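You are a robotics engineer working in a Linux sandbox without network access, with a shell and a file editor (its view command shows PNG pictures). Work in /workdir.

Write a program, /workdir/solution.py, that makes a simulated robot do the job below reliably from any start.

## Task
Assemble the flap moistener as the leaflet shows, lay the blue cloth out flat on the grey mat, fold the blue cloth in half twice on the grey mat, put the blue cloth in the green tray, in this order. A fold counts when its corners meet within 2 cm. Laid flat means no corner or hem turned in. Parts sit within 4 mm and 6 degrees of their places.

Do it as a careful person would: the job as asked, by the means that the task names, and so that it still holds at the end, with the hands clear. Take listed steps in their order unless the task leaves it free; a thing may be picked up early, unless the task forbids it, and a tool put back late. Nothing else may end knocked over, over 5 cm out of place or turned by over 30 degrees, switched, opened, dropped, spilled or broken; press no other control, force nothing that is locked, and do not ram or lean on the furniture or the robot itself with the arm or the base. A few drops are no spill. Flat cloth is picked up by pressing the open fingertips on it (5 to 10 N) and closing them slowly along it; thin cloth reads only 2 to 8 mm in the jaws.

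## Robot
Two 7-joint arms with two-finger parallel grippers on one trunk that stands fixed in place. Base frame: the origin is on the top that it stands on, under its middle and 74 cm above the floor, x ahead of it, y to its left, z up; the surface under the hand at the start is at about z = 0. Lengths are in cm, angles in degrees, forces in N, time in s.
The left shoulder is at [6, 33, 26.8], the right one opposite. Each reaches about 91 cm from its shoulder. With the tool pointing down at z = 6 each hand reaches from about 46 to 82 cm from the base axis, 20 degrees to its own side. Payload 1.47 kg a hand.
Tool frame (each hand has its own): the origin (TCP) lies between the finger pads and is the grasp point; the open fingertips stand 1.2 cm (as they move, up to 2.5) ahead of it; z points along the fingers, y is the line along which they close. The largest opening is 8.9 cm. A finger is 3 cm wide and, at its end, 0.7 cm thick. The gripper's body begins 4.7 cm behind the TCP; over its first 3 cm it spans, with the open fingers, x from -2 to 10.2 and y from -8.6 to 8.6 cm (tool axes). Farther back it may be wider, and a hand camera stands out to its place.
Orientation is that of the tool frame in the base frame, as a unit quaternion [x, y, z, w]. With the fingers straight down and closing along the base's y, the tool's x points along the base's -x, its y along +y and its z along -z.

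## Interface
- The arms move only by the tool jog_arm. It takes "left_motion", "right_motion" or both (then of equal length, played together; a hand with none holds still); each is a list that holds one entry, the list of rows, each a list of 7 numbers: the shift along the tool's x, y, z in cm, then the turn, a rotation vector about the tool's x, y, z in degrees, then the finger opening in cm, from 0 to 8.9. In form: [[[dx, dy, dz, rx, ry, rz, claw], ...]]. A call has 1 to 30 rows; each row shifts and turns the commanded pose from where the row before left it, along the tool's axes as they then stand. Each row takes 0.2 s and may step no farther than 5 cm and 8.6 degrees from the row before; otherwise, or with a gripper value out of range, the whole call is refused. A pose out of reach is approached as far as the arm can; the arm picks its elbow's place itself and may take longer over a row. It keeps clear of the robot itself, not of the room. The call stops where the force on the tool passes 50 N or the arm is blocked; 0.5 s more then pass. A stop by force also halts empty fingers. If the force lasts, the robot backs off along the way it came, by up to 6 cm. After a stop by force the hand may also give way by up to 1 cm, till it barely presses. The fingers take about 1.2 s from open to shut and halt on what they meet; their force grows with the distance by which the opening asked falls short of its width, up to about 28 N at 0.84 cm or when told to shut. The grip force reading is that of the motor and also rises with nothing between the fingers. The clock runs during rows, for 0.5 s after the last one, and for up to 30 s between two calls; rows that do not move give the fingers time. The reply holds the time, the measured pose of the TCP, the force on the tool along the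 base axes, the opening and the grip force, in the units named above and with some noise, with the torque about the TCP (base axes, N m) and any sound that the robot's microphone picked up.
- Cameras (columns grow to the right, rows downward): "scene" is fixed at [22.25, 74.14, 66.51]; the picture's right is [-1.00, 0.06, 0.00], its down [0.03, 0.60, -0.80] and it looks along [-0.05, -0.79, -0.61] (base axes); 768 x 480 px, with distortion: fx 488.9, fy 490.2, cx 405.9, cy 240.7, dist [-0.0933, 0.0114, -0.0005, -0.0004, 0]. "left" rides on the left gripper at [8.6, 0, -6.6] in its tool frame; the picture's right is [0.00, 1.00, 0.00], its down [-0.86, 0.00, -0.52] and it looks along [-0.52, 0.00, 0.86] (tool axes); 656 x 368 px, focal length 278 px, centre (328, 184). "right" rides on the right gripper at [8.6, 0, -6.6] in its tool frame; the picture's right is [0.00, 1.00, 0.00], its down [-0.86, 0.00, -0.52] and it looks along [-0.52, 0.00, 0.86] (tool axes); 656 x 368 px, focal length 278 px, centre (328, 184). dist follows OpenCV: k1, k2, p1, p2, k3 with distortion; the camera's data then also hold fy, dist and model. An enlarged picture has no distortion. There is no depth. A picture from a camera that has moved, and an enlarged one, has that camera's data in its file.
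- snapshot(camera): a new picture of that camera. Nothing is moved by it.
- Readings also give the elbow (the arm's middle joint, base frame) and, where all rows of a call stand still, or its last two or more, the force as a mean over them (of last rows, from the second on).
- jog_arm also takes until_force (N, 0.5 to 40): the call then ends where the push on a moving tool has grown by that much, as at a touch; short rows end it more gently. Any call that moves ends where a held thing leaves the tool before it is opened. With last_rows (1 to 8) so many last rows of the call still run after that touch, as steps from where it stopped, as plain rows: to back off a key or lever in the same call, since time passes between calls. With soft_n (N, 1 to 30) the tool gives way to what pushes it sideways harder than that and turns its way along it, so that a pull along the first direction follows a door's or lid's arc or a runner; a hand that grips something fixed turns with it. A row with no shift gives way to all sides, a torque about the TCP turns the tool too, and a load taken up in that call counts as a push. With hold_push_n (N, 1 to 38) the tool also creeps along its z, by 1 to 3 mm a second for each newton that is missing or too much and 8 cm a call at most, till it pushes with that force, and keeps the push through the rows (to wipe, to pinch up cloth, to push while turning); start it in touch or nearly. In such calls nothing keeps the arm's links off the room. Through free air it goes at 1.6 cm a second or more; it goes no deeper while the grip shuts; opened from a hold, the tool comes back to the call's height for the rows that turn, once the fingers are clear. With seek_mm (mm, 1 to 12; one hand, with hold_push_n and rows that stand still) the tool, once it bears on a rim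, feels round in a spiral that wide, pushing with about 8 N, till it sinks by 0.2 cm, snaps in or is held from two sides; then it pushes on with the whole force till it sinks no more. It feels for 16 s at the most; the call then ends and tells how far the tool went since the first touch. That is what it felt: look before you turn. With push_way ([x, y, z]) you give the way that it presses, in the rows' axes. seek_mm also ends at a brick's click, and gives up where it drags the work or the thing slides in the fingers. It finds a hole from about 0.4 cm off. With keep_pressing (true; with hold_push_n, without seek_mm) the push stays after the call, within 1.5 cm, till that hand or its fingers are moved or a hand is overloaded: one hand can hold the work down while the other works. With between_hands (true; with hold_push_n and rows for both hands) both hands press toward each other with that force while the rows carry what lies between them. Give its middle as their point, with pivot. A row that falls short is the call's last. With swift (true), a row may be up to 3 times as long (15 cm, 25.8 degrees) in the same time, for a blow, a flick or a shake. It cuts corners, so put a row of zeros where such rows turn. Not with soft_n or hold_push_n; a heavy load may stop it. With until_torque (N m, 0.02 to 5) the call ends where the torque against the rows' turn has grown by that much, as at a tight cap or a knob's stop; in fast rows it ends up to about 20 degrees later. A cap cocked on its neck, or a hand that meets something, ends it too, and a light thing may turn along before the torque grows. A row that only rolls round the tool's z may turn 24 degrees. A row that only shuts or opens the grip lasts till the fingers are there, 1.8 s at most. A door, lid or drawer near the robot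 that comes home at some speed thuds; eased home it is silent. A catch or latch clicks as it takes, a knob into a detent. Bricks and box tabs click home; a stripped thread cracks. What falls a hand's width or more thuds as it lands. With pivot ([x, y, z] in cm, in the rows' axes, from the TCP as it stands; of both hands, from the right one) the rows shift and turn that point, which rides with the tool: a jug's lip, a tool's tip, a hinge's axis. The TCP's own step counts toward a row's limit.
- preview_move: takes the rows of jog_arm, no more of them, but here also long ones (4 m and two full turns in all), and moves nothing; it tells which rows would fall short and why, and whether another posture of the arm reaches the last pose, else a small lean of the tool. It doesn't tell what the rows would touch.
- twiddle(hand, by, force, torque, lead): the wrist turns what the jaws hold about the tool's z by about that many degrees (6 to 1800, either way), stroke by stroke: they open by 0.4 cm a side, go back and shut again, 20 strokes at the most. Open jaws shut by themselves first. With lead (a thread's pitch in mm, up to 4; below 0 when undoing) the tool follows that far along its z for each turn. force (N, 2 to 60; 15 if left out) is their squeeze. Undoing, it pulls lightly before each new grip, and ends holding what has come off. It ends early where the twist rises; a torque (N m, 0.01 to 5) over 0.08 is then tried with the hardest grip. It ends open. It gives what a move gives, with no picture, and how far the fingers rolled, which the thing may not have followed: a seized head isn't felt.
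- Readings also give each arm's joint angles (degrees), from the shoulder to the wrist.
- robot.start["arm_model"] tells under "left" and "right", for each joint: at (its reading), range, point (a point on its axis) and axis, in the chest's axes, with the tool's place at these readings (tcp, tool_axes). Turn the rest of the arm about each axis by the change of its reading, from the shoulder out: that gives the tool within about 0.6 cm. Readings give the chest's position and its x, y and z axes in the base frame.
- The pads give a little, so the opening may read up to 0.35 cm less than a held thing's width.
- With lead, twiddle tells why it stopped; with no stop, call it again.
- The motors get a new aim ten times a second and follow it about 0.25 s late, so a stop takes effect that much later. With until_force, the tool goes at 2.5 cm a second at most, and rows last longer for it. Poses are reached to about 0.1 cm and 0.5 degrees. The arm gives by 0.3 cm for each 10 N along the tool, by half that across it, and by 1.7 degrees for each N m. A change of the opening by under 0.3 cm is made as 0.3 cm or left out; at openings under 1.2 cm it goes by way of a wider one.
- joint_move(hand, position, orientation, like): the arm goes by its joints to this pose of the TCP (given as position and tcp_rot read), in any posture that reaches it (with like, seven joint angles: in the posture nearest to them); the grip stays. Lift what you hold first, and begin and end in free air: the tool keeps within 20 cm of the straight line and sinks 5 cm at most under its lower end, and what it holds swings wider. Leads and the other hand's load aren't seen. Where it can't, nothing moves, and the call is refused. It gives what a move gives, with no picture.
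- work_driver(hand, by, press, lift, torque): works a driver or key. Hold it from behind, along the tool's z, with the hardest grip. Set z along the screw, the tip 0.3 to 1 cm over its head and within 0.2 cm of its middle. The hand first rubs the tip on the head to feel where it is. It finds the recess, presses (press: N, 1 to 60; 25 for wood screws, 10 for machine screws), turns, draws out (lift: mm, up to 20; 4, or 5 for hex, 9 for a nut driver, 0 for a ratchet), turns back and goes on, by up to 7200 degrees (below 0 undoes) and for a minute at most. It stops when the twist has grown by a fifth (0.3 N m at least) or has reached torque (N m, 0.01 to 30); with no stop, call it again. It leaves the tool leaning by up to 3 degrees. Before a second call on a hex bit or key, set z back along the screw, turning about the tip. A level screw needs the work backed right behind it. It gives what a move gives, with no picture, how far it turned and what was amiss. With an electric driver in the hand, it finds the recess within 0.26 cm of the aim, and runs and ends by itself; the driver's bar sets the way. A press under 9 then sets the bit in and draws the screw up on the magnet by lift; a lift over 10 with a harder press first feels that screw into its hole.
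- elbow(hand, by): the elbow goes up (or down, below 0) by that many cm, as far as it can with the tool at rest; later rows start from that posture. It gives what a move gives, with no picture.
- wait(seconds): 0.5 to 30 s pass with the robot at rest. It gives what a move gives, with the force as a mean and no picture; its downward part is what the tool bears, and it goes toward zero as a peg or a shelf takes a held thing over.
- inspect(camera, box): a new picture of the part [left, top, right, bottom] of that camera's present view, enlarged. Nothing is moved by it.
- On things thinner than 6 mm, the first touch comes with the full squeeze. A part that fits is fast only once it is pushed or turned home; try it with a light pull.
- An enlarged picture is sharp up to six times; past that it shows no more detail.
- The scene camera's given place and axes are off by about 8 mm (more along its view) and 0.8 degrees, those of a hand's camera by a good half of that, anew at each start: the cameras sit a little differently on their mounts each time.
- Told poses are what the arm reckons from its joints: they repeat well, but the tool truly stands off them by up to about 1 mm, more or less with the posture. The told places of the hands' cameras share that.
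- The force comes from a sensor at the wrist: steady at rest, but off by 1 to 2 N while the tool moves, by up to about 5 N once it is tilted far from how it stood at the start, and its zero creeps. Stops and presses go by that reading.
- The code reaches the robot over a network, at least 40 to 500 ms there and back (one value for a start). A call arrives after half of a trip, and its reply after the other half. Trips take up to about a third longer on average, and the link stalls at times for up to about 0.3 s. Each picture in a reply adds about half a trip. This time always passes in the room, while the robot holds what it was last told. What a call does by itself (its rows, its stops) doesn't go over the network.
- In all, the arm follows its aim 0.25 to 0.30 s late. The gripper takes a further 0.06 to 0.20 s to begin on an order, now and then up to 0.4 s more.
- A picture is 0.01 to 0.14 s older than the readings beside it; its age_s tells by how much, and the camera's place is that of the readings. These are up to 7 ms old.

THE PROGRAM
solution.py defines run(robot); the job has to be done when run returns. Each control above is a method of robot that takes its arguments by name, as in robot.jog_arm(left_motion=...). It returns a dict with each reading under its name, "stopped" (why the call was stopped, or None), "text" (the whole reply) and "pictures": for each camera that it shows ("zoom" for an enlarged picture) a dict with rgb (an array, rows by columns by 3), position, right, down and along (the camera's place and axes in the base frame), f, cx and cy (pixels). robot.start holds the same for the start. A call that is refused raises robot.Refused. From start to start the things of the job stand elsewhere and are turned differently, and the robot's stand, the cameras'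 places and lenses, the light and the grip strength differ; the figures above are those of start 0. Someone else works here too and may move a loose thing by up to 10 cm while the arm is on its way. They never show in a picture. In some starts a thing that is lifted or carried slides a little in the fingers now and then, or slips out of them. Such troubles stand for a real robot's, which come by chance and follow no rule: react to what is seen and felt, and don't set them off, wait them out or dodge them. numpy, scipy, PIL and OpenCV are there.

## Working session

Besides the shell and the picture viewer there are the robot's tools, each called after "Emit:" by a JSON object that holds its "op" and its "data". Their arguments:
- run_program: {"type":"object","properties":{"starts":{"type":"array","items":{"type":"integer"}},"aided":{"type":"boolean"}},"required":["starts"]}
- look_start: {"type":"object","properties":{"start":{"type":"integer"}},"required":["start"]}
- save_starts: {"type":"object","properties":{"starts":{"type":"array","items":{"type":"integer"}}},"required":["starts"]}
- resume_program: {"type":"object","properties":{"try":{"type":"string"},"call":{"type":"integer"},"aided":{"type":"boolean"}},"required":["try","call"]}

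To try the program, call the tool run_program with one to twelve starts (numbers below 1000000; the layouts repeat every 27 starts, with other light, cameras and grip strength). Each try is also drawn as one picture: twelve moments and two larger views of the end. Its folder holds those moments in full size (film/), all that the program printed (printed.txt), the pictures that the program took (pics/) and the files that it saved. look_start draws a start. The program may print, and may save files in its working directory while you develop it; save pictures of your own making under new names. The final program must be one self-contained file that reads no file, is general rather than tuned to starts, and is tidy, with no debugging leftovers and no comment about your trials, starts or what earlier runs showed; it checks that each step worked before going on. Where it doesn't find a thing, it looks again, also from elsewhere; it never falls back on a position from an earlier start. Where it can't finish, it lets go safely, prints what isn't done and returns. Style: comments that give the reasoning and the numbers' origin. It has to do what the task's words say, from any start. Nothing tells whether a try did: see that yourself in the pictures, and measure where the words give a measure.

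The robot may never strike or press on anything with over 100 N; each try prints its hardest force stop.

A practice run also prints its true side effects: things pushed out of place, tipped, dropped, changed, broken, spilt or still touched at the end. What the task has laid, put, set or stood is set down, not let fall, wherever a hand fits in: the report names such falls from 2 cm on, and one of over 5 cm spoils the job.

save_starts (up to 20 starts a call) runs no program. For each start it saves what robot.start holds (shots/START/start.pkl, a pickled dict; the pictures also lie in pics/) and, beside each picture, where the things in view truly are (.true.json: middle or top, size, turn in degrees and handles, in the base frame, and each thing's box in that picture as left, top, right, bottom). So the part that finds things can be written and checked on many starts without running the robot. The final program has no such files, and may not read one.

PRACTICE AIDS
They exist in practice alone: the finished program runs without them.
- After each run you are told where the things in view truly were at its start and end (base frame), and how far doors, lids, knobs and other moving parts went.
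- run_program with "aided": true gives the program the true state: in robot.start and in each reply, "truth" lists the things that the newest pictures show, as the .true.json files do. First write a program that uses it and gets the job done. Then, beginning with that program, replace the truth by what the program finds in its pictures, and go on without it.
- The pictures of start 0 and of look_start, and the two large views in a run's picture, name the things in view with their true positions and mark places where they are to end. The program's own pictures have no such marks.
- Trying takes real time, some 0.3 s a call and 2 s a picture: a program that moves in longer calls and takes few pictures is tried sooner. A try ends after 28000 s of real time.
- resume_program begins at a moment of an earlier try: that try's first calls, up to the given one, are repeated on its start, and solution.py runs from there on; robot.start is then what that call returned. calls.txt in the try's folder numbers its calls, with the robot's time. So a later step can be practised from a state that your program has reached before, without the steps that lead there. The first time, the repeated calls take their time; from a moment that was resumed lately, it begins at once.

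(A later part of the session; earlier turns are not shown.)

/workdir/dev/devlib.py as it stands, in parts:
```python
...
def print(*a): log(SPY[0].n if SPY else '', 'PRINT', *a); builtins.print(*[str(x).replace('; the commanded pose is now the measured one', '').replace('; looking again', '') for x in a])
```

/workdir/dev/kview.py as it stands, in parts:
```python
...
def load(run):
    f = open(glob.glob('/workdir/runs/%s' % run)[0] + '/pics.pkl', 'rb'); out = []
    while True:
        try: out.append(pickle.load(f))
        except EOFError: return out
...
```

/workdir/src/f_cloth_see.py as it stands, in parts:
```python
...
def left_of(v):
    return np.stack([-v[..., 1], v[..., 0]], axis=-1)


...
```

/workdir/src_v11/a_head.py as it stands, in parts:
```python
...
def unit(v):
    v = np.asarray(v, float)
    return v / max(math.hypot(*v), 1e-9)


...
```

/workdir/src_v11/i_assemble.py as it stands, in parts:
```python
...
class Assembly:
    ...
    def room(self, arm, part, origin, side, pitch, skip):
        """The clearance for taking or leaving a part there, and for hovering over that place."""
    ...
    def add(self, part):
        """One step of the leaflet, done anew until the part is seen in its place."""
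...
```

```bash
cd /workdir; cat src/k_fold.py; cat src/m_run.py
```

```text
# ---------------------------------------------------------------------------------------------
# Folding the cloth
# ---------------------------------------------------------------------------------------------

# The more layers a pinch is to take, the more cloth it needs to get the undermost off the mat.
PAIR_PINCH = (5.8, 3.9, 0.19)    # two corners that lie on each other
CREASE_PINCH = (4.2, 2.8, 0.3)   # along a crease
CARRY_PINCH = (3.8, 2.8, 0.16)   # across two creases, one within the other
FOUR_LAYERS = (0.265, 0.85)      # what the jaws read on those; on the outer one alone, 0.2 to 0.24
# A square that is drawn by the middle of an edge turns like a trailer of this length: the distance
# from there to its centre of percussion.
TRAILER = 12.0
MEETING = 1.95                   # the task's 2 cm between the corners
AMPLE = 1.3                      # a plan with this score needs no bettering


def size_after(ways):
    """The cloth's extent after these folds: along the first one's direction, and across it."""
    return CLOTH_SIDE / np.array([1 + (len(ways) > 0), 1 + (len(ways) > 1)])


def turned(vectors, angle):
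    return [way(heading(vector) + angle) for vector in vectors]


class Folder(Spreader):
    """Folds the flat cloth twice and puts it in the tray.

    For the first fold both hands lift it by its middle line and lay it down again, so that
    the halves hang level by themselves. For the second they take one end over to the other.
    `ways` are the directions of the folds made so far; the four corners end in the direction of
    their sum.
    """

    # A held corner's way over to the opposite one, as shares of the length, of the height that a
    # taut cloth would allow and of the tilt. Staying under that height spares the lower half.
    ARC = ((0.11, 0.4, 0), (0.22, 0.68, 0.15), (0.48, 0.92, 0.4), (0.72, 0.75, 0.7),
           (0.92, 0.3, 0.95), (1, 0, 1))
    # Tilted outward by 35 degrees at the end, the jaws lay the pinched tip down pointing the
    # right way. Where there is no room for that, they tilt less or askew: (cost, outward, aside).
    TILTS = sorted(((35 - tilt) / 35 + abs(aside) / 80, tilt, aside)
                   for tilt in (35, 23, 12, 0) for aside in (0, 14, -14, 28, -28))

    def __init__(self, rig, mat, centre):
        super().__init__(rig, mat, centre)
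        self.half_beds = []
        self.begin([])

    def begin(self, ways):
        """Note that the cloth has these folds now, and that nothing has been done to it since."""
        self.ways, self.strokes, self.slides, self.cut = ways, 0, 0, 0.0
        self.was_on_mat = self.drawn = False

    # ---- plans ----

    def plan_halving(self, quad, floor):
        """(score, poses, grips, how to lay) for lifting the flat cloth by a middle line.

        If it lies a little askew, the lines that halve the angles of its diagonals serve best.
        The corners that were last held curl when they hang. On the leading half, which comes to
        lie beneath, they would stub on the mat and turn under; so they had better trail.
        """
        middle, options = quad.mean(axis=0), []
        for k in range(4):
            along = unit(unit(quad[k] - middle) + unit(quad[k - 1] - middle))
            hems = [((a + b) / 2 - middle) @ along for a, b in (quad[[k, k - 1]], quad[[k - 2, k - 3]])]
            options.append((self.held_hem @ left_of(along),
                            Ridge(middle + along * (hems[0] - 2), left_of(along)),
                            Ridge(middle + along * (hems[1] + 2), left_of(along))))
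        span = min(dist(left.xy, right.xy) for _, left, right in options)
        return self.best_lift(HALF, self.half_beds, options, round(span, 1), floor)

    def grip_at(self, quad, index, out, crease):
        """The grip on a corner of the halved cloth, which is to be folded toward `out`.

        What has been pinched stays a little curled, so it is laid a little beyond its place.
        """
        corner, middle = quad[index], quad.mean(axis=0)
        edges = [unit(quad[k % 4] - corner) for k in (index + 1, index - 1)]
        if (corner - middle) @ crease < 0:
            return Grip(corner, unit(sum(edges)), PAIR_PINCH, beyond=0.4)
        # At the crease the jaws close along it. The hands are 11 cm apart: this one leans away.
        along, across = sorted(edges, key=lambda edge: -abs(edge @ out))
        return Grip(corner + across * 1.8, along, CREASE_PINCH, crease * 18, beyond=0.1)

    def arc(self, grip, goal, side, tilt):
        """The spots of a hand that lays one corner on another, lets go and backs off."""
        out, low = -goal.inward, 2.0
        end = goal.xy + out * grip.beyond
        lean = grip.lean + tilt @ np.array([out, left_of(out)])
        swing, radius = wrap(heading(out) - heading(grip.inward)), dist(grip.xy, end) / 2
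        spots = [Spot(grip.xy + (end - grip.xy) * share, low + height * (radius - low),
                      side + swing * share, 0, grip.lean + (lean - grip.lean) * part, share == 1)
                 for share, height, part in self.ARC]
        back = from_rotvec(at(left_of(lean), 0)) @ UP * 3
        return [*grip.spots(side), *spots, Spot(end, low - 0.4, side + swing, 1.5, lean, True),
                Spot(end + back[:2], low + back[2], side + swing, 1.5, lean, True),
                Spot(end + back[:2], 9, side + swing, 1.5, lean / 2)]

    def arcs(self, arm, grip, goal, floor):
        """(cost, spots) of the best few arcs on which this hand could take that corner over."""
        found = []
        for side in grip.sides:
            if self.planner.plan([{arm: grip.spots(side)[1]}], floor)[1]:
                arcs = ((cost, self.arc(grip, goal, side, tilt)) for cost, *tilt in self.TILTS)
                found += itertools.islice((
                    (cost, spots) for cost, spots in arcs
                    if self.planner.plan([{arm: spot} for spot in spots[7:10]], floor + cost)[1]), 5)
        return found

    def plan_fold(self, quad, crease, floor):
        """(score, poses, grips, direction) of the best second fold."""
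        best = (floor, None, None, None)
        for out in [out for out in normals_of(quad) if abs(out @ crease) < 0.5]:
            order, grips = np.argsort(quad @ out), [self.grip_at(quad, k, out, crease) for k in range(4)]
            goals = {held: next(k for k in order[2:] if (k - held) % 2) for held in order[:2]}
            folded = np.array([(corner + quad[goals.get(k, k)]) / 2 for k, corner in enumerate(quad)])
            astray = 6 * self.off_mat(folded)
            for held in (order[:2], order[1::-1]) if best[0] + astray < AMPLE else ():
                choices = []
                for arm, k in zip(self.arms, held):
                    choices.append(self.arcs(arm, grips[k], grips[goals[k]], best[0] + astray)
                                   if all(choices) else [])
                for (a, left), (b, right) in sorted(itertools.product(*choices),
                                                    key=lambda pair: pair[0][0] + pair[1][0]):
                    cost = astray + max(a, b) + min(a, b) / 2
                    spots = [dict(zip(self.arms, both)) for both in zip(left, right)]
                    if self.planner.plan(spots[7:8], best[0] + cost + 0.05)[1] is None:
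                        continue
                    score, poses = self.planner.plan(spots, best[0] + cost + 0.05)
                    if poses is not None and self.planner.passable(poses):
                        best = (score - cost, poses, dict(zip(self.arms, (grips[k] for k in held))), out)
        return best

    def tracks(self, grip):
        """(cost, points, the cloth's headings) of the free ways on which it can be drawn to the tray.

        They curve to a gate before one of its sides and go straight in from there. The cloth
        follows the hand like a trailer.
        """
        tray, s = self.rig.obstacles["tray"], np.linspace(0, 1, 17)[:, None]
        bezier = np.hstack([(1 - s) ** 3, 3 * s * (1 - s) ** 2, 3 * s ** 2 * (1 - s), s ** 3])
        tracks, facing = [], heading(-grip.inward)
        for onward in map(way, heading(tray.axes[:, 0]) + np.arange(0, 360, 90)):
            gate = tray.centre[:2] - onward * (tray.half[0] + 7)
            straight = np.linspace(gate, tray.centre[:2] + onward * (CLOTH_SIDE / 4 - grip.depth), 7)
            tracks += [np.vstack([bezier @ [grip.xy, grip.xy + way(facing + veer) * first,
                                            gate - onward * last, gate], straight[1:]])
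                       for veer, first, last in itertools.product(range(-60, 61, 20), (8, 20, 32), (3, 12, 22))
                       if onward @ unit(tray.centre[:2] - grip.xy) > -0.3]
        tracks = np.array(tracks)
        steps = np.diff(tracks @ (1, 1j), axis=1)
        headings, lags = [np.full(len(tracks), np.exp(1j * np.radians(facing)))], []
        for step in steps.T:
            lags.append(np.angle(step / headings[-1]))
            headings.append(headings[-1] * np.exp(1j * np.sin(lags[-1]) * abs(step) / TRAILER))
        headings, lag = np.transpose(headings), np.degrees(np.abs(lags).max(axis=0))
        # Points along its sides, from the hand; both as complex numbers.
        sides = (np.linspace(0, grip.depth - CLOTH_SIDE / 2, 3)[:, None] + np.array([1j, -1j]) * CLOTH_SIDE / 4)
        cover = ((tracks @ (1, 1j))[..., None] + headings[..., None] * sides.ravel())[:, 1:]
        cover = np.stack([cover.real, cover.imag, np.full(cover.shape, 0.5)], axis=-1)
        # The chock is so low that the cloth slides over it.
        room = np.minimum(self.rig.free(cover, ("tray", "chock")).min(axis=1),
                          self.rig.free(cover[:, :16], ("chock",)).min(axis=1) + 2)
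        askew = np.degrees(np.abs(lags[-1]))
        costs = (lag / 60) ** 2 / 2 + askew / 30 + np.abs(steps).sum(axis=1) / 400 + np.maximum(3 - room, 0) / 3
        return [(costs[k], tracks[k], np.degrees(np.angle(headings[k]))) for k in np.argsort(costs)
                if room[k] > 0.3 and lag[k] < 70 and askew[k] < 15]

    def plan_carry(self, quad, ways, floor):
        """(score, poses, grips) for one hand to draw the folded cloth into the tray.

        Hung up, its layers would fan out. So it is held by the middle of the second crease, which
        takes all four along alike, and only that edge is lifted, just enough to clear the rim.
        """
        best = (floor, None, None)
        grip = Grip(quad[np.argsort(quad @ ways[1])[:2]].mean(axis=0) - 0.3 * ways[0], ways[1], CARRY_PINCH)
        for arm, side in itertools.product(self.arms, grip.sides):
            taking = [*grip.spots(side), Spot(grip.xy, 1.5, side)]
            if self.planner.plan([{arm: spot} for spot in taking], best[0] + 0.15)[1] is None:
                continue
            for cost, points, headings in self.tracks(grip)[:12]:
                if 2.0 - cost < best[0] + 0.15:
                    break
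                left = np.cumsum(np.linalg.norm(np.diff(points, axis=0), axis=1)[::-1])[::-1]
                heights = np.interp([*left, 0], (0, 3, 9, 14, 22, 30), (1.0, 2.0, 3.5, 5.5, 5.5, 2.4))
                spots = [{arm: Spot(points[k], heights[k], side + headings[k] - headings[0])}
                         for k in (2, 4, 6, 8, 10, 12, 14, 16, 18, 20, 21, 22)]
                if self.planner.plan(spots[::-1], best[0] + cost + 0.15)[1] is not None:
                    score, poses = self.planner.plan([{arm: spot} for spot in taking] + spots,
                                                     best[0] + cost + 0.15)
                    if poses is not None and self.planner.passable(poses):
                        best = (score - cost, poses, {arm: grip})
        return best

    def plan_next(self, quad, ways, floor):
        if len(ways) == 2:
            return self.plan_carry(quad, ways, floor)
        return self.plan_fold(quad, -ways[0], floor) if ways else self.plan_halving(quad, floor)

    def off_mat(self, quad):
        """The share of a rectangle that does not lie on the mat."""
        local = (cover_of(quad, 24) - self.mat[:2]) @ turn(UP, self.mat[2])[:2, :2]
        return float(np.mean((np.abs(local) > np.divide(MAT_SIZE, 2)).any(axis=1)))

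    def places(self, ways, now):
        """(cost, corners, ways) of the places on and round the mat that have room for the cloth.

        The flat cloth cannot be turned by much, so it has to keep in line with the mat.
        """
        options, step = [], 4 if len(ways) == 2 else 2
        for u, v, angle in itertools.product(range(-20, 21, step), range(-12, 21, step),
                                             range(0, 360, 45) if ways else (-15, 0, 15)):
            middle, toward = self.on_mat(u, v), self.mat[2] + angle
            place = rectangle_at(middle, way(toward), *size_after(ways))
            swing, room = wrap(toward - heading(ways[0])) if ways else 0, self.room_for(place)
            if room > -0.3:
                options.append((3 * self.off_mat(place) + dist(middle, now) / 100 + max(1.5 - room, 0) / 3
                                + (abs(swing) / 300 if ways else abs(angle) / 50),
                                place, turned(ways, swing)))
        return sorted(options, key=lambda option: option[0])

    def site(self, ways, now, floor=-6.0):
        """(corners, ways) at the place that best suits the next step; None if none beats `floor`.

        Where the robot stands close to the mat, the part that is to be lifted may have to
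        overhang it.
        """
        best = (floor, None)
        for cost, place, new_ways in self.places(ways, now):
            least = max(best[0] + cost + 0.15, -2.5)
            if least > AMPLE or cost > 2.2:
                break
            score, poses = self.plan_next(place, new_ways, least)[:2]
            if poses is not None:
                best = (score - cost, (place, new_ways))
        return best[1]

    def lay_out_plans(self):
        """Choose where the halved cloth is to be laid, and from that where the flat one is."""
        site = self.site([way(0)], self.mat[:2])
        goal, ways = (site[0].mean(axis=0), site[1]) if site else (self.mat[:2], [way(self.mat[2])])
        self.half_beds = sorted((
            (4 * self.off_mat(place) + 0.3 * (self.overhang(place) > -1) + dist(place.mean(axis=0), goal) / 40
             + abs(wrap(heading(new[0]) - heading(ways[0]), 180)) / 300, place.mean(axis=0), heading(-new[0]))
            for _, place, new in self.places(ways, goal)), key=lambda bed: bed[0])[:150]
        site = self.site([], self.mat[:2])
        self.home = site[0].mean(axis=0) if site else self.mat[:2]

    # ---- moves ----

    def halve(self, outline, poses, grips, how):
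        """Both hands lift the flat cloth by its middle line and lay it down with that ahead."""
        self.pinch(grips, poses, outline)
        self.begin([])
        self.lead(poses[2:4], 2.0)
        self.lay(poses[4:], how[1])
        self.begin([-way(how[1][2])])

    def mirrored(self, poses, grips, out):
        """The stations over the arc, shifted so that what was pinched off its planned place
        lands mirrored in the fold."""
        misses = {arm: arm.tips()[:2] - grip.xy for arm, grip in grips.items()}
        return [{arm: (p + at(misses[arm] - 2 * share * (misses[arm] @ out) * out, 0), r, claw)
                 for arm, (p, r, claw) in pose.items()}
                for pose, share in zip(poses[2:], [share for share, _, _ in self.ARC] + [1] * 3)]

    def left_behind(self, arm, grip):
        """Whether a layer still lies where this hand has just lifted a corner from."""
        view = self.masked(self.rig.look(arm))
        pixels = view.project(np.array([at(grip.xy - grip.inward * s, 0.15) for s in (1, 1.5, 2)]))
        return np.sum((view.sample(navy(view), pixels[None])[0] > CLOTH_BLUE) & view.shows(pixels)) > 1

    def take_up(self, outline, poses, grips, stations, missed):
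        """Pinch the cloth and lift it to the first of the stations(), which are returned.

        As long as the deepest grip has missed() a layer, that is set down and pinched anew.
        """
        self.pinch(grips, poses, outline)
        arm = max(grips, key=lambda arm: grips[arm].depth)
        for wider in (0.5, 1.0, None):
            lying, onward = {arm: (arm.aim_p + 0.5 * UP, arm.aim_r, 0) for arm in grips}, stations()
            self.lead(onward[:1], 2.0)
            if not missed(arm, grips[arm]):
                return onward
            self.lead([lying], 2.0)
            if wider:
                self.gather(arm, grips[arm], poses[1][arm], [wider])
        raise Trouble("the lower layers do not come up")

    def fold(self, outline, poses, grips, out):
        """Both hands take one end of the halved cloth and lay it on the other."""
        rig, quad = self.rig, outline.quad()
        arc = self.take_up(outline, poses, grips, lambda: self.mirrored(poses, grips, out),
                           self.left_behind)
        self.begin([*self.ways, out])
        self.centre = quad.mean(axis=0) + out * np.ptp(quad @ out) / 4
        self.lead(arc[1:-3], 2.0)
        # The jaws open only a little, and slowly, so that they do not flick the corners.
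        rig.jog({arm: rig.line((arm.aim_p, arm.aim_r, 0), pose, count=4) + [pose] * 2
                 for arm, pose in arc[-3].items()})
        for arm in self.arms:
            arm.busy = False
        rig.move_both(arc[-2:-1], 1.0)
        rig.move_both(arc[-1:])

    def carry(self, outline, poses, grips):
        """One hand draws the folded cloth over the top and into the tray."""
        (arm, grip), = grips.items()
        self.take_up(outline, poses, grips, lambda: poses[2:],
                     lambda *_: not FOUR_LAYERS[0] < arm.opening < FOUR_LAYERS[1])
        side = side_of(arm.r)
        try:
            self.lead(poses[3:], 2.0)
        finally:
            # Should it slip on the way, it lies there as it was folded.
            self.ways = turned(self.ways, side_of(arm.r) - side)
            self.centre = arm.tips()[:2] + self.ways[1] * (CLOTH_SIDE / 4 - grip.depth)
            self.slides, self.drawn = 0, False
        self.release([arm])

    def bring(self, outline, place, ways):
        """Slide the cloth to this place; the first time, to the nearest one wholly on the mat."""
        if not self.was_on_mat:
            place, ways = next((option[1:] for option in self.places(ways, place.mean(axis=0))
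                                if self.overhang(option[1]) < -0.7), (place, ways))
        swing = (wrap(heading(ways[0]) - heading(self.ways[0])) if ways else
                 wrap(heading(normals_of(place)[0]) - heading(normals_of(outline.quad())[0]), 90))
        self.slides += 1
        self.slide(outline, place.mean(axis=0), swing)
        self.ways = ways

    # ---- checks ----

    def misfit(self, outline):
        """By how much the outline's worst side differs from that of the cloth as it should lie."""
        quad = outline.quad()
        first = self.ways[0] if self.ways else normals_of(quad)[0]
        edges = np.roll(quad, -1, axis=0) - quad
        wanted = [size_after(self.ways)[int(abs(unit(edge) @ first) < 0.7)] for edge in edges]
        return float(np.abs(sides_of(quad) - wanted).max())

    def scatter(self, outline, top):
        """How far apart the four corners of the twice folded cloth are, at a guess.

        The uppermost one and those in the outline show. As for hidden ones, one part is shorter
        by what the other is too long, unless the second fold is merely askew.
        """
        quad = outline.quad()
        seen = [top] + [outline.loop[np.argmax(outline.loop @ (np.array(shares) @ self.ways))]
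                        for shares in ((1, 0.4), (1, 1), (0.4, 1))]
        corner = np.argmax(quad @ sum(self.ways))
        lengths = ((quad[corner] - quad[[corner - 1, corner - 3]]) @ np.transpose(self.ways)).max(axis=0)
        return max(cdist(seen, seen).max(), *(lengths - CLOTH_SIDE / 2) * (1.45, 2.2))

    def flatten(self, outline):
        """One step toward lying flat; False if it does."""
        cut, before = -min(map(outline.depth, outline.quad())), self.cut
        share, misfit = outline.area / CLOTH_SIDE ** 2, self.misfit(outline)
        # A flat corner shows up to 0.6 short, and one with an old crease in it a little more.
        # The strokes go on while they help.
        helps = self.strokes < 2 or (self.strokes < 5 and (cut < before - 0.25 or cut < 1.45))
        self.cut = cut
        if share > 0.88 and misfit < 1.8 and helps and self.smooth(outline, min(0.8 + 0.15 * self.strokes, 1.2)):
            self.strokes += 1
        elif share < 0.93 or misfit > 1.55 or cut > 1.2:
            self.begin([])
            self.open_out(outline, np.zeros(2))
        else:
            return False
        return True

    def mend_half(self, outline):
        """Open the halved cloth out again if its halves do not match; False if they do."""
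        share, cut = outline.area / CLOTH_SIDE ** 2 * 2, -min(map(outline.depth, outline.quad()))
        if share > 0.93 and self.misfit(outline) < 1.45 and cut < 2.2:
            return False
        loose = self.ways[0]
        self.begin([])
        self.open_out(outline, loose)
        return True

    def mend_quarter(self, outline, level):
        """One step toward corners that meet, if need be by opening it out again; False if they do.

        The fold leaves the uppermost corner curled, and the carrying may draw that layer back.
        """
        quad, loose = outline.quad(), sum(self.ways)
        corner, inward = max(quad, key=lambda corner: corner @ loose), -unit(loose)
        square = abs(outline.area / CLOTH_SIDE ** 2 * 4 - 1.05) < 0.2 and self.misfit(outline) < 2.6
        if square and not is_ruffled(self.view, quad, level):
            self.strokes += 1
            if self.strokes == 1 and self.stroke(corner, inward, 7.5):
                return True
            top = top_corner(self.view, corner, self.ways, level)
            if self.scatter(outline, top) < MEETING and self.misfit(outline) < 1.8:
                return False
            if not self.drawn and 1.3 < dist(top, corner) < 3.5:
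                self.drawn = True
                if self.draw(top + 3.5 * inward, unit(corner - top) * 2):
                    return True
        self.begin([])
        self.widest, self.stuck, self.trails = 0.0, 0, 0
        self.trail(outline, 0, loose, [Grip(corner, inward, TOP_PINCH)] if square else [])
        return True

    def step(self):
        """Look at the cloth and do the one thing that it needs next; True once it is in the tray."""
        folds, tray = len(self.ways), self.rig.obstacles["tray"]
        level = (0.2, 0.4, 0.7)[folds] + 0.4 * (tray.inside(self.centre[None]).min() > 0)
        outline = self.look((34, 29.9, 22)[folds], level)
        quad = outline.quad()
        self.ways = [max(normals_of(quad), key=lambda normal: normal @ old) for old in self.ways]
        if (self.mend_quarter(outline, level) if folds == 2 else
                self.mend_half(outline) if folds else self.flatten(outline)):
            return False
        self.was_on_mat |= self.overhang(quad) < (0.3 if self.slides < 2 else 1.5)
        if folds == 2 and self.was_on_mat:
            tray = find_tray(self.rig, [])
            self.planner.refresh()
            if tray.inside(quad).min() > 0.7:
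                return True
            if tray.inside(outline.centre[None]).min() > 0 and self.slides < 3:
                self.slides += 1
                self.slide(outline, tray.centre[:2], 0)
                return False
        score, *plan = self.plan_next(quad, self.ways, -2.5)
        # A slide has to be worth its while, and more so each time.
        enough = score - 3 * self.off_mat(quad) * (folds < 2) + 0.4 * (1 + self.slides) ** 2
        better = self.site(self.ways, outline.centre, enough if self.was_on_mat and plan[0] else -6.0)
        if better is not None:
            self.bring(outline, *better)
        elif plan[0] is None:
            raise Trouble("the hands have no room for the cloth's next step")
        else:
            (self.halve, self.fold, self.carry)[folds](outline, *plan)
        return False

    def put_away(self):
        self.planner.refresh()
        self.lay_out_plans()
        for _ in range(80):
            try:
                if self.step():
                    return
            except Trouble as trouble:
                print(f"cloth: {trouble}; looking again")
                self.put_down()
        raise Trouble("the cloth is not folded in the tray")


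# ---------------------------------------------------------------------------------------------
# The job
# ---------------------------------------------------------------------------------------------

def find_heap(rig, mat, views):
    """The box round the crumpled cloth, as the survey shows it or else as closer views do."""
    for bearing in range(0, 360, 90):
        heap = patch(views, navy, 0.9, 3.3, 70)
        if heap is not None:
            return heap
        views = views + [rig.look_down(Box(mat[:2] + 15 * way(bearing), 0, 20, 20, 0).corners()[::2], 50)]
    raise Trouble("the cloth is not to be seen")


def hands_clear(rig):
    """Set down whatever is still held, and lift both hands well off the things."""
    for arm in rig.arms.values():
        if arm.busy:
            with contextlib.suppress(Trouble):
                rig.move(arm, at(arm.aim_p, min(arm.aim_p[2], 3)), step=0.5, until_force=4)
            rig.jog({arm: [(arm.aim_p, arm.aim_r, min(arm.opening + 2, FULL_OPEN))]})
        arm.busy = False
        rig.withdraw(arm, 15.0)


def run(robot):
    rig = Rig(robot)
    undone = ["assemble the flap moistener", "lay the cloth flat, fold it and put it in the tray"]
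    try:
        mat, views = survey(rig)
        find_tray(rig, views)
        assembly = Assembly(rig, mat, views)
        rig.obstacles["cloth"] = find_heap(rig, mat, views)
        assembly.build()
        undone.pop(0)
        Folder(rig, mat, rig.obstacles.pop("cloth").centre).put_away()
        undone.pop(0)
    except (Trouble, robot.Refused) as trouble:
        print(f"Giving up: {trouble}.")
    hands_clear(rig)
    print("Not done: " + "; ".join(undone) + "." if undone else "Done.")
```

```bash
cd /workdir; cat dev/t_drag.py; cat dev/t_room.py; python3 - <<'EOF'
import json,glob,numpy as np
for s in range(27):
    T={}
    for f in glob.glob(f'shots/{s}/**/*.true.json',recursive=True):
        d=json.load(open(f))
        d=d if isinstance(d,list) else d.get('things',d)
        for t in d: T[t['name']]=t
    if s==0: print(T.keys())
    try:
        g=lambda n:[t for k,t in T.items() if n in k][0]
        def P(t): return np.array((t.get('middle') or t.get('top'))[:2])
        m,tr,ft=g('mat'),g('tray'),g('foot')
        a=P(tr)-P(m); L=np.linalg.norm(a); a/=L; n=np.array([-a[1],a[0]])
        print(s,P(m),P(tr),'foot u %.0f v %.0f'%((P(ft)-P(m))@a,(P(ft)-P(m))@n), 'L %.0f'%L, ft.get('size'))
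    except Exception as e: print(s,'ERR',e, list(T))
EOF
```

```text
from t_room import *
import time, sys
tiles = []
for run in sys.argv[1:]:
    rig, mat, job, _ = room_of(run); rig.obstacles.pop('cloth', None); job.planner.refresh(); S = 3.2
    im = np.full((420, 300, 3), 255, np.uint8); P = lambda p: (int((p[0] + 12) * S), int((56 - p[1]) * S))
    poly = lambda q, c: cv2.polylines(im, [np.array([P(p) for p in q])], True, c)
    poly(rectangle_at(mat[:2], way(mat[2]), *MAT_SIZE), (150, 150, 150))
    for n, o in rig.obstacles.items():
        if n != 'wall': poly(cv2.convexHull(np.float32(o.corners()[:, :2]))[:, 0], (0, 150, 0) if n == 'tray' else (0, 0, 0))
    for b in ((0, 0), (6, 33), (6, -33)): cv2.circle(im, P(b), int(6 * S), (0, 0, 0))
    t = time.process_time(); res = []
    site = job.site([way(0)], mat[:2]); q, w = site; out = job.plan_fold(q, -w[0], -2.5)[3]; ways = [w[0], out]
    quad = rectangle_at(q.mean(0) + out * 7.1, out, 14.2, 14.2); poly(quad, (255, 0, 0)); t1 = time.process_time()
    sc, poses, grips = job.plan_carry(quad, ways, -2.5); t2 = time.process_time()
    better = job.site(ways, quad.mean(0), sc + 0.4 if poses else -6.0); t3 = time.process_time(); sc2 = None
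    if better: sc2, poses, grips = job.plan_carry(*better, -2.5); poly(better[0], (255, 0, 255))
    if poses:
        arm = next(iter(grips)); tips = [p[arm][0] + p[arm][1][:, 2] * 2.4 for p in poses]
        cv2.polylines(im, [np.array([P(p) for p in tips])], False, (0, 0, 255))
        res = arm.name, [int(np.degrees(np.arccos(-p[arm][1][2, 2]))) for p in poses[3:]]
    print(run, 'out %d direct %.2f' % (heading(out), sc), 'site', sc2 and round(sc2, 2), better and round(wrap(heading(better[1][1]) - heading(out))), 't %.0f %.1f %.0f' % (t1 - t, t2 - t1, t3 - t2), res, flush=True)
    cv2.putText(im, run[4:], (5, 14), 0, 0.5, (0, 0, 0)); tiles.append(im)
tiles += [tiles[0] * 0] * (-len(tiles) % 6)
cv2.imwrite('/workdir/view/a.png', np.vstack([np.hstack(tiles[i:i + 6]) for i in range(0, len(tiles), 6)]))
# offline: a run's room, and the outline at one of its looks
from draw import *
from tops import pics
def room_of(run,n=None):
    run='/workdir/runs/'+run; rb=type('R',(),{})(); rb.start=pickle.load(open('/workdir/shots/1/start.pkl','rb')); rig=Rig(rb)
    for k,(c,d) in pickle.load(open(run+'/room.pkl','rb')).items(): o=object.__new__(globals()[c]); o.__dict__=d; rig.obstacles[k]=o; d.setdefault('radius',np.inf if c=='Wall' else np.linalg.norm(d.get('half',0))); 'xy' in d and d.setdefault('centre',at(d['xy'],0))
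    mat=pickle.load(open(run+'/mat.pkl','rb'))[0]; M=pickle.load(open(run+'/mounts.pkl','rb')); job=Folder(rig,mat,mat); out=None
    for d in pics(run) if n else ():
        if d['n']==n:
            rig.take(d['read']); h=d['tag']; rig.arms[h].mount[:]=M[h]; job.views=[job.masked(View(d['pic'],rig.arms[h],[]))]; out=trace_cloth(job.views,(28,0),72,0.2)[0]; out=trace_cloth(job.views,out.centre,36,0.2)[0]
    return rig,mat,job,out
def survey_views(run):
    run='/workdir/runs/'+run; rb=type('R',(),{})(); rb.start=pickle.load(open('/workdir/shots/1/start.pkl','rb')); rig=Rig(rb); M=pickle.load(open(run+'/mounts.pkl','rb')); vs=[]; T={}
    for d in pics(run):
        for t in d['truth'] or []: T.setdefault(t['name'],t)
        h=d['tag']
        if h in HANDS and d['pic']['position'][2]>44 and d['n']<42 and len(vs)==(d['n']-4)//3*2+(d['n']-4)%3-1:
            rig.take(d['read']); arm=rig.arms[h]; arm.mount[:]=M[h]; o=rig.other(arm)
            vs.append(View(d['pic'],arm,np.vstack([MAST,arm.spheres(arm.q,arm.opening)[0][arm.link_of<=4],*o.spheres(o.q,o.opening)])))
    return vs,T
dict_keys(['moistener foot', 'blue well', 'felt wick', 'white roller', 'steel collar', 'blue cloth', 'green tray', 'moistener leaflet', 'roller chock', 'light switch rocker'])
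0 ERR list index out of range ['moistener foot', 'blue well', 'felt wick', 'white roller', 'steel collar', 'blue cloth', 'green tray', 'moistener leaflet', 'roller chock', 'light switch rocker']
1 ERR 'NoneType' object is not subscriptable ['moistener foot', 'blue well', 'felt wick', 'white roller', 'steel collar', 'blue cloth', 'grey mat', 'green tray', 'roller chock', 'moistener leaflet']
2 ERR 'NoneType' object is not subscriptable ['moistener foot', 'blue well', 'felt wick', 'white roller', 'steel collar', 'blue cloth', 'grey mat', 'green tray', 'moistener leaflet', 'roller chock']
3 ERR list index out of range ['moistener foot', 'blue well', 'felt wick', 'white roller', 'steel collar', 'blue cloth', 'green tray', 'moistener leaflet', 'roller chock']
4 ERR list index out of range ['moistener foot', 'blue well', 'felt wick', 'white roller', 'steel collar', 'blue cloth', 'green tray', 'moistener leaflet', 'roller chock']
5 ERR 'NoneType' object is not subscriptable ['moistener foot', 'blue well', 'felt wick', 'white roller', 'steel collar', 'blue cloth', 'grey mat', 'green tray', 'moistener leaflet', 'roller chock']
6 ERR 'NoneType' object is not subscriptable ['moistener foot', 'blue well', 'felt wick', 'white roller', 'steel collar', 'blue cloth', 'grey mat', 'green tray', 'moistener leaflet', 'roller chock']
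7 ERR list index out of range ['moistener foot', 'blue well', 'felt wick', 'white roller', 'steel collar', 'blue cloth', 'green tray', 'moistener leaflet', 'roller chock']
8 ERR 'NoneType' object is not subscriptable ['moistener foot', 'blue well', 'felt wick', 'white roller', 'steel collar', 'blue cloth', 'grey mat', 'green tray', 'moistener leaflet', 'roller chock']
9 ERR 'NoneType' object is not subscriptable ['moistener foot', 'blue well', 'felt wick', 'white roller', 'steel collar', 'blue cloth', 'grey mat', 'green tray', 'moistener leaflet', 'roller chock']
10 ERR 'NoneType' object is not subscriptable ['moistener foot', 'felt wick', 'white roller', 'steel collar', 'blue cloth', 'grey mat', 'roller chock', 'moistener leaflet', 'green tray', 'light switch rocker']
11 ERR 'NoneType' object is not subscriptable ['moistener foot', 'blue well', 'felt wick', 'white roller', 'steel collar', 'blue cloth', 'grey mat', 'green tray', 'moistener leaflet', 'roller chock']
12 ERR list index out of range ['moistener foot', 'blue well', 'felt wick', 'white roller', 'steel collar', 'blue cloth', 'green tray', 'moistener leaflet', 'roller chock']
13 ERR 'NoneType' object is not subscriptable ['moistener foot', 'blue well', 'felt wick', 'white roller', 'steel collar', 'blue cloth', 'grey mat', 'green tray', 'roller chock', 'moistener leaflet']
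14 ERR 'NoneType' object is not subscriptable ['moistener foot', 'blue well', 'felt wick', 'white roller', 'steel collar', 'blue cloth', 'grey mat', 'green tray', 'moistener leaflet', 'roller chock', 'light switch rocker']
15 ERR 'NoneType' object is not subscriptable ['moistener foot', 'blue well', 'felt wick', 'white roller', 'steel collar', 'blue cloth', 'grey mat', 'moistener leaflet', 'roller chock', 'green tray']
16 ERR list index out of range ['moistener foot', 'blue well', 'felt wick', 'white roller', 'steel collar', 'blue cloth', 'green tray', 'moistener leaflet', 'roller chock']
17 ERR list index out of range ['moistener foot', 'blue well', 'felt wick', 'white roller', 'steel collar', 'blue cloth', 'moistener leaflet', 'green tray', 'roller chock']
18 ERR list index out of range ['moistener foot', 'blue well', 'felt wick', 'white roller', 'steel collar', 'blue cloth', 'green tray', 'moistener leaflet', 'roller chock']
19 ERR list index out of range ['moistener foot', 'blue well', 'felt wick', 'white roller', 'steel collar', 'green tray', 'moistener leaflet', 'roller chock']
20 ERR 'NoneType' object is not subscriptable ['moistener foot', 'blue well', 'felt wick', 'white roller', 'steel collar', 'blue cloth', 'grey mat', 'green tray', 'moistener leaflet', 'roller chock']
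21 ERR list index out of range ['moistener foot', 'blue well', 'felt wick', 'white roller', 'steel collar', 'blue cloth', 'moistener leaflet', 'roller chock', 'green tray']
22 ERR 'NoneType' object is not subscriptable ['moistener foot', 'blue well', 'felt wick', 'white roller', 'steel collar', 'blue cloth', 'grey mat', 'green tray', 'roller chock', 'moistener leaflet']
23 ERR 'NoneType' object is not subscriptable ['moistener foot', 'blue well', 'felt wick', 'white roller', 'steel collar', 'blue cloth', 'grey mat', 'green tray', 'roller chock', 'moistener leaflet']
24 ERR 'NoneType' object is not subscriptable ['moistener foot', 'blue well', 'felt wick', 'white roller', 'steel collar', 'blue cloth', 'grey mat', 'green tray', 'moistener leaflet', 'roller chock']
25 ERR 'NoneType' object is not subscriptable ['moistener foot', 'blue well', 'felt wick', 'white roller', 'steel collar', 'blue cloth', 'grey mat', 'green tray', 'moistener leaflet']
26 ERR 'NoneType' object is not subscriptable ['moistener foot', 'blue well', 'felt wick', 'white roller', 'steel collar', 'blue cloth', 'grey mat', 'green tray', 'moistener leaflet', 'roller chock']
```

```bash
cd /workdir/dev; cat > t_lane.py <<'EOF'
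from t_room import *
import glob,os
done=set()
for run in sorted(glob.glob('/workdir/runs/*'),reverse=True):
    b=os.path.basename(run)
    if 'start' not in b or not os.path.exists(run+'/room.pkl'): continue
    s=int(b.split('start')[1])%27
    if s in done: continue
    try: R=pickle.load(open(run+'/room.pkl','rb')); mat=pickle.load(open(run+'/mat.pkl','rb'))[0]; tr=R['tray'][1]['centre'][:2]; ft=R['foot'][1]['centre'][:2]
    except Exception as e: continue
    done.add(s); a=unit(tr-mat[:2]); n=left_of(a); n*=-np.sign(n@mat[:2])
    P=lambda p:'(%.0f,%.0f)'%((p[:2]-mat[:2])@a,(p[:2]-mat[:2])@n)
    print(s,b,'mat',mat.round(),'tray',P(tr),'foot',P(ft),'chock',P(R['chock'][1]['centre']) if 'chock' in R else None,'leaflet',P(R['leaflet'][1]['centre']) if 'leaflet' in R else None,'mast',P(np.zeros(2)),'R',P(np.array([6,-33])),R['foot'][1]['half'].round(1))
EOF
OMP_NUM_THREADS=1 python3 t_lane.py | sort -n; sed -n 1,148p ../src/i_assemble.py
```

```text
0 071_start0 mat [28.  9. 90.] tray (62,0) foot (28,15) chock (42,-3) leaflet (35,-36) mast (11,28) R (43,19) [5.6 4.  0.8]
1 073_start1 mat [28. 19. 90.] tray (62,-0) foot (25,8) chock (40,-1) leaflet (36,-34) mast (20,28) R (53,21) [5.6 4.  0.8]
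2 096_start2 mat [28. 24. 90.] tray (63,0) foot (30,-1) chock (44,3) leaflet (36,-37) mast (26,27) R (58,19) [5.6 4.  0.8]
3 096_start3 mat [ 14.  -9. 135.] tray (62,-0) foot (33,17) chock (36,-3) leaflet (30,-36) mast (-16,5) R (13,21) [5.6 4.  0.8]
4 096_start4 mat [23. 24. 90.] tray (63,-0) foot (29,5) chock (45,-2) leaflet (43,-31) mast (22,25) R (56,21) [5.6 4.  0.8]
5 073_start5 mat [28. 19. 90.] tray (63,0) foot (26,2) chock (40,10) leaflet (35,-30) mast (19,28) R (52,22) [5.6 4.  0.8]
6 096_start6 mat [16.  7. 45.] tray (63,0) foot (31,-23) chock (45,9) leaflet (46,27) mast (-16,7) R (-36,-20) [5.6 4.  0.8]
7 073_start7 mat [28. 19. 90.] tray (63,-0) foot (28,12) chock (45,-3) leaflet (31,-30) mast (20,28) R (52,21) [5.6 4.  0.8]
8 096_start8 mat [ 13.  -9. 135.] tray (63,0) foot (34,15) chock (44,6) leaflet (40,-30) mast (-16,2) R (11,23) [5.6 4.  0.8]
9 074_start9 mat [23. 14. 90.] tray (62,0) foot (25,18) chock (44,2) leaflet (36,-30) mast (12,24) R (46,21) [5.6 4.  0.8]
10 073_start10 mat [28. 19. 90.] tray (63,0) foot (29,3) chock (43,-8) leaflet (36,-38) mast (19,28) R (52,22) [5.6 4.  0.8]
11 073_start11 mat [28. 19. 90.] tray (62,0) foot (30,6) chock (44,4) leaflet (36,-29) mast (18,29) R (51,25) [5.6 4.  0.8]
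12 096_start12 mat [ 14.  -9. 135.] tray (63,0) foot (35,14) chock (45,-1) leaflet (38,-38) mast (-16,4) R (12,22) [5.6 4.  0.8]
13 096_start13 mat [28. 19. 90.] tray (66,-0) foot (24,19) chock (48,4) leaflet (37,-32) mast (16,30) R (50,27) [5.6 4.  0.8]
14 073_start14 mat [28. 19. 90.] tray (63,0) foot (31,6) chock (43,-8) leaflet (40,-35) mast (19,28) R (52,22) [5.6 4.  0.8]
15 073_start15 mat [28. 19. 90.] tray (63,0) foot (24,11) chock (44,-4) leaflet (33,-32) mast (19,28) R (52,23) [5.6 4.  0.8]
16 073_start16 mat [28. 19. 90.] tray (65,-0) foot (29,14) chock (47,-1) leaflet (40,-36) mast (17,29) R (51,25) [5.6 4.  0.8]
17 097_start17 mat [28. 14. 90.] tray (63,-0) foot (26,17) chock (45,-1) leaflet (35,-33) mast (15,28) R (47,21) [5.6 4.  0.8]
18 096_start18 mat [ 14.  -9. 135.] tray (63,0) foot (32,18) chock (45,2) leaflet (41,-31) mast (-16,3) R (11,22) [5.6 4.  0.8]
19 073_start19 mat [28. 19. 90.] tray (65,-0) foot (30,1) chock (46,-2) leaflet (36,-38) mast (20,28) R (53,21) [5.6 4.  0.8]
20 096_start20 mat [28. 24. 90.] tray (63,0) foot (26,13) chock (44,-12) leaflet (41,-29) mast (22,29) R (56,25) [5.6 4.  0.8]
21 073_start21 mat [28. 19. 90.] tray (63,0) foot (27,17) chock (45,-4) leaflet (38,-33) mast (19,28) R (52,22) [5.6 4.  0.8]
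22 096_start22 mat [ 14.  -9. 135.] tray (62,-0) foot (30,25) chock (44,-1) leaflet (46,-28) mast (-16,2) R (10,23) [5.6 4.  0.8]
23 073_start23 mat [28. 19. 90.] tray (63,0) foot (29,13) chock (43,-3) leaflet (36,-33) mast (18,29) R (51,25) [5.6 4.  0.8]
24 074_start24 mat [28. 19. 90.] tray (64,-0) foot (30,1) chock (46,6) leaflet (41,-30) mast (19,28) R (52,22) [5.6 4.  0.8]
25 096_start25 mat [ 14.  -9. 135.] tray (62,-0) foot (32,18) chock (42,9) leaflet (37,-34) mast (-16,3) R (11,23) [5.6 4.  0.8]
26 096_start26 mat [28. 19. 90.] tray (64,0) foot (29,9) chock (46,-4) leaflet (40,-37) mast (20,28) R (53,21) [5.6 4.  0.8]
# ---------------------------------------------------------------------------------------------
# Assembling the moistener
# ---------------------------------------------------------------------------------------------

HOVER = 6.5      # from this far over a grasp the hand's camera has the part in mid picture
LIFT = 1.3       # parts are carried this low, so that one that slips out comes to no harm
LYING = (9, 9, 0.2, 0.6, 0.6, 30)      # spreads for a part that lies on the level
ASKEW = (9, 9, 1.0, 8, 8, 30)          # and for one that may have landed on something


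def grasp_pose(part, origin, side, pitch):
    """The tool's pose with the jaws shut on a part whose origin is there."""
    r = hand_down(side, pitch)
    return origin + UP * part.grip - r[:, 2] * tip_lead(part.width), r


def sides_for(part, yaw):
    """The headings of the camera with which a hand holds a part in line with this yaw."""
    return (yaw + 90, yaw - 90) if part.round else (yaw, yaw + 180)


class Assembly:
    """The leaflet's steps: the well on the foot, then wick, roller and collar on the well."""

    def __init__(self, rig, mat, views):
        self.rig, self.mat = rig, mat
        self.foot, self.well, self.wick, self.roller, self.collar = self.parts = (
            Foot(), Well(), Wick(), Roller(), Collar())
        self.built, known = [self.foot], []
        self.tried = []          # (part, arm, side): after a failure, another way goes first
        for part in (self.foot, self.well, self.wick, self.collar, self.roller):
            part.put(*search(views, part, (28, 0), 70, known)[0][1:])
            known.append(part)
        self.rig.obstacles["chock"] = Box(self.roller.p, self.roller.yaw, 5.5, 5.5, 1.2)
        self.note()

    def note(self):
        self.rig.obstacles.update({part.name: part.box() for part in self.parts})

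    def others(self, part):
        return [other for other in self.parts if other is not part]

    def bearer(self, part):
        return self.foot if part is self.well else self.well

    # ---- finding ----

    def sight(self, arm, part, spans, spreads=LYING, view=None):
        """Correct a part's pose from where the hand is; False if it is not there."""
        view = view or self.rig.look(arm, part.corners(spans[0]))
        spans = (*spans[:5], 0 if part.round else spans[5])
        screens = [other for other in self.others(part) if dist(other.p, part.p) < 15
                   and not (part in self.built and other in self.built)]
        found = Fit(view, part, spreads, screens=screens).adopt(spans)
        self.note()
        return found

    def examine(self, part, spans, spreads=LYING):
        """Like sight(), with whichever idle hand gets the best view."""
        view = self.rig.look_down(part.corners(1.0), 25, enlarge=True)
        return self.sight(None, part, spans, spreads, view)

    def hunt(self, part):
        """Find a part that is not where it was: round that place first, then all over the top."""
        last, views, tried = at(part.p, 0), [], []
        taken = [other for other in self.others(part) if other not in self.built]
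        rounds = [[last], [last], [last + at(22 * way(a), 0) for a in (0, 90, 180, 270)]]
        for spots, reach in zip(rounds, (16, 25, 50)):
            for spot in spots:
                try:
                    views.append(self.rig.look_down(
                        Box(spot, 0, 16, 16, 1).corners()[::2], 45,
                        not_from=views[-1].pose()[0] if views else None))
                except Trouble:
                    continue
            for score, xy, yaw in search(views, part, last, reach, taken)[:3] if views else ():
                if score < 0.12 or any(dist(xy, other) < 1.5 for other in tried):
                    continue
                tried.append(xy)
                part.put(xy, yaw, part.p[2] if part in self.built else None)
                try:
                    if self.examine(part, (2, 2, 0, 0, 0, 18), ASKEW):
                        return
                except Trouble:
                    continue
            part.put(last, part.yaw, part.p[2])
        raise Trouble(f"the {part.name} is not to be found")

    def find(self, part):
        """Find a part anew: where it was left, askew on its place if it was lost over that, or
        wherever it has got to."""
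        last, bearer = (part.p, part.yaw, part.p[2]), self.bearer(part)
        places, seat = [last], self.seat_of(part)
        if dist(part.p[:2], seat[:2]) < 7:
            places.append((seat, bearer.yaw, seat[2] + 0.6))
        for place in places:
            part.put(*place)
            with contextlib.suppress(Trouble):
                # The well's bare rim passes for a collar, but for one that lies too deep.
                if self.examine(part, (2, 2, 0.8, 0, 0, 18), ASKEW) and (
                        dist(part.p[:2], seat[:2]) > 2.5 or part.p[2] > seat[2] - 0.5):
                    return
        part.put(*last[:2])
        self.hunt_base()
        self.hunt(part)

    def hunt_base(self):
        """Find the foot, with what stands on it; the well shows best once it is there."""
        lead = self.built[min(len(self.built) - 1, 1)]
        if not self.examine(lead, (2, 2, 0, 0, 0, 18)):
            self.hunt(lead)
        self.align(lead)

    def align(self, lead):
        """Have the parts that are built so far stand where this one of them is seen."""
        for part in self.built:
            part.put(lead.p, lead.yaw, 0 if part is self.foot else self.seat_of(part)[2])
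        self.note()

    def seat_of(self, part):
        """Where a part belongs: under the middle of its bearer's rim, which is what is seen best."""
        bearer = self.bearer(part)
        return at(bearer.p + bearer.r[:, 2] * bearer.size[2], bearer.p[2] + part.seat)

    # ---- choosing a hand ----

    def room(self, arm, part, origin, side, pitch, skip):
        """The clearance for taking or leaving a part there, and for hovering over that place."""
        (p, r), least = grasp_pose(part, origin, side, pitch), 2.5
        other = self.rig.fixed_bulk(self.rig.other(arm))
        for rise in (0, HOVER):
            room, q = self.rig.best_posture(arm, p + UP * rise, r, part.width + part.spare, skip,
                                            other)
            if q is None:
                return room
            least = min(least, room)
        return least - max(abs(q[6]) - 110, 0) / 40

    def placings(self, arm, part, pitch, seat, yaw):
        """(clearance, side) of the better way round for this hand to put a part in its place."""
        skip = [other.name for other in (part, *self.built, self.well)]
        # A part that was taken from its place is not turned round over it, lest it drop there.
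        dear = arm.busy / (100 if dist(part.p[:2], seat[:2]) < 3 else 900)
        return max((self.room(arm, part, seat, side, pitch, skip)
                    - abs(wrap(side - side_of(arm.r))) * dear, side)
                   for side in sides_for(part, yaw))

    def takings(self, part):
```

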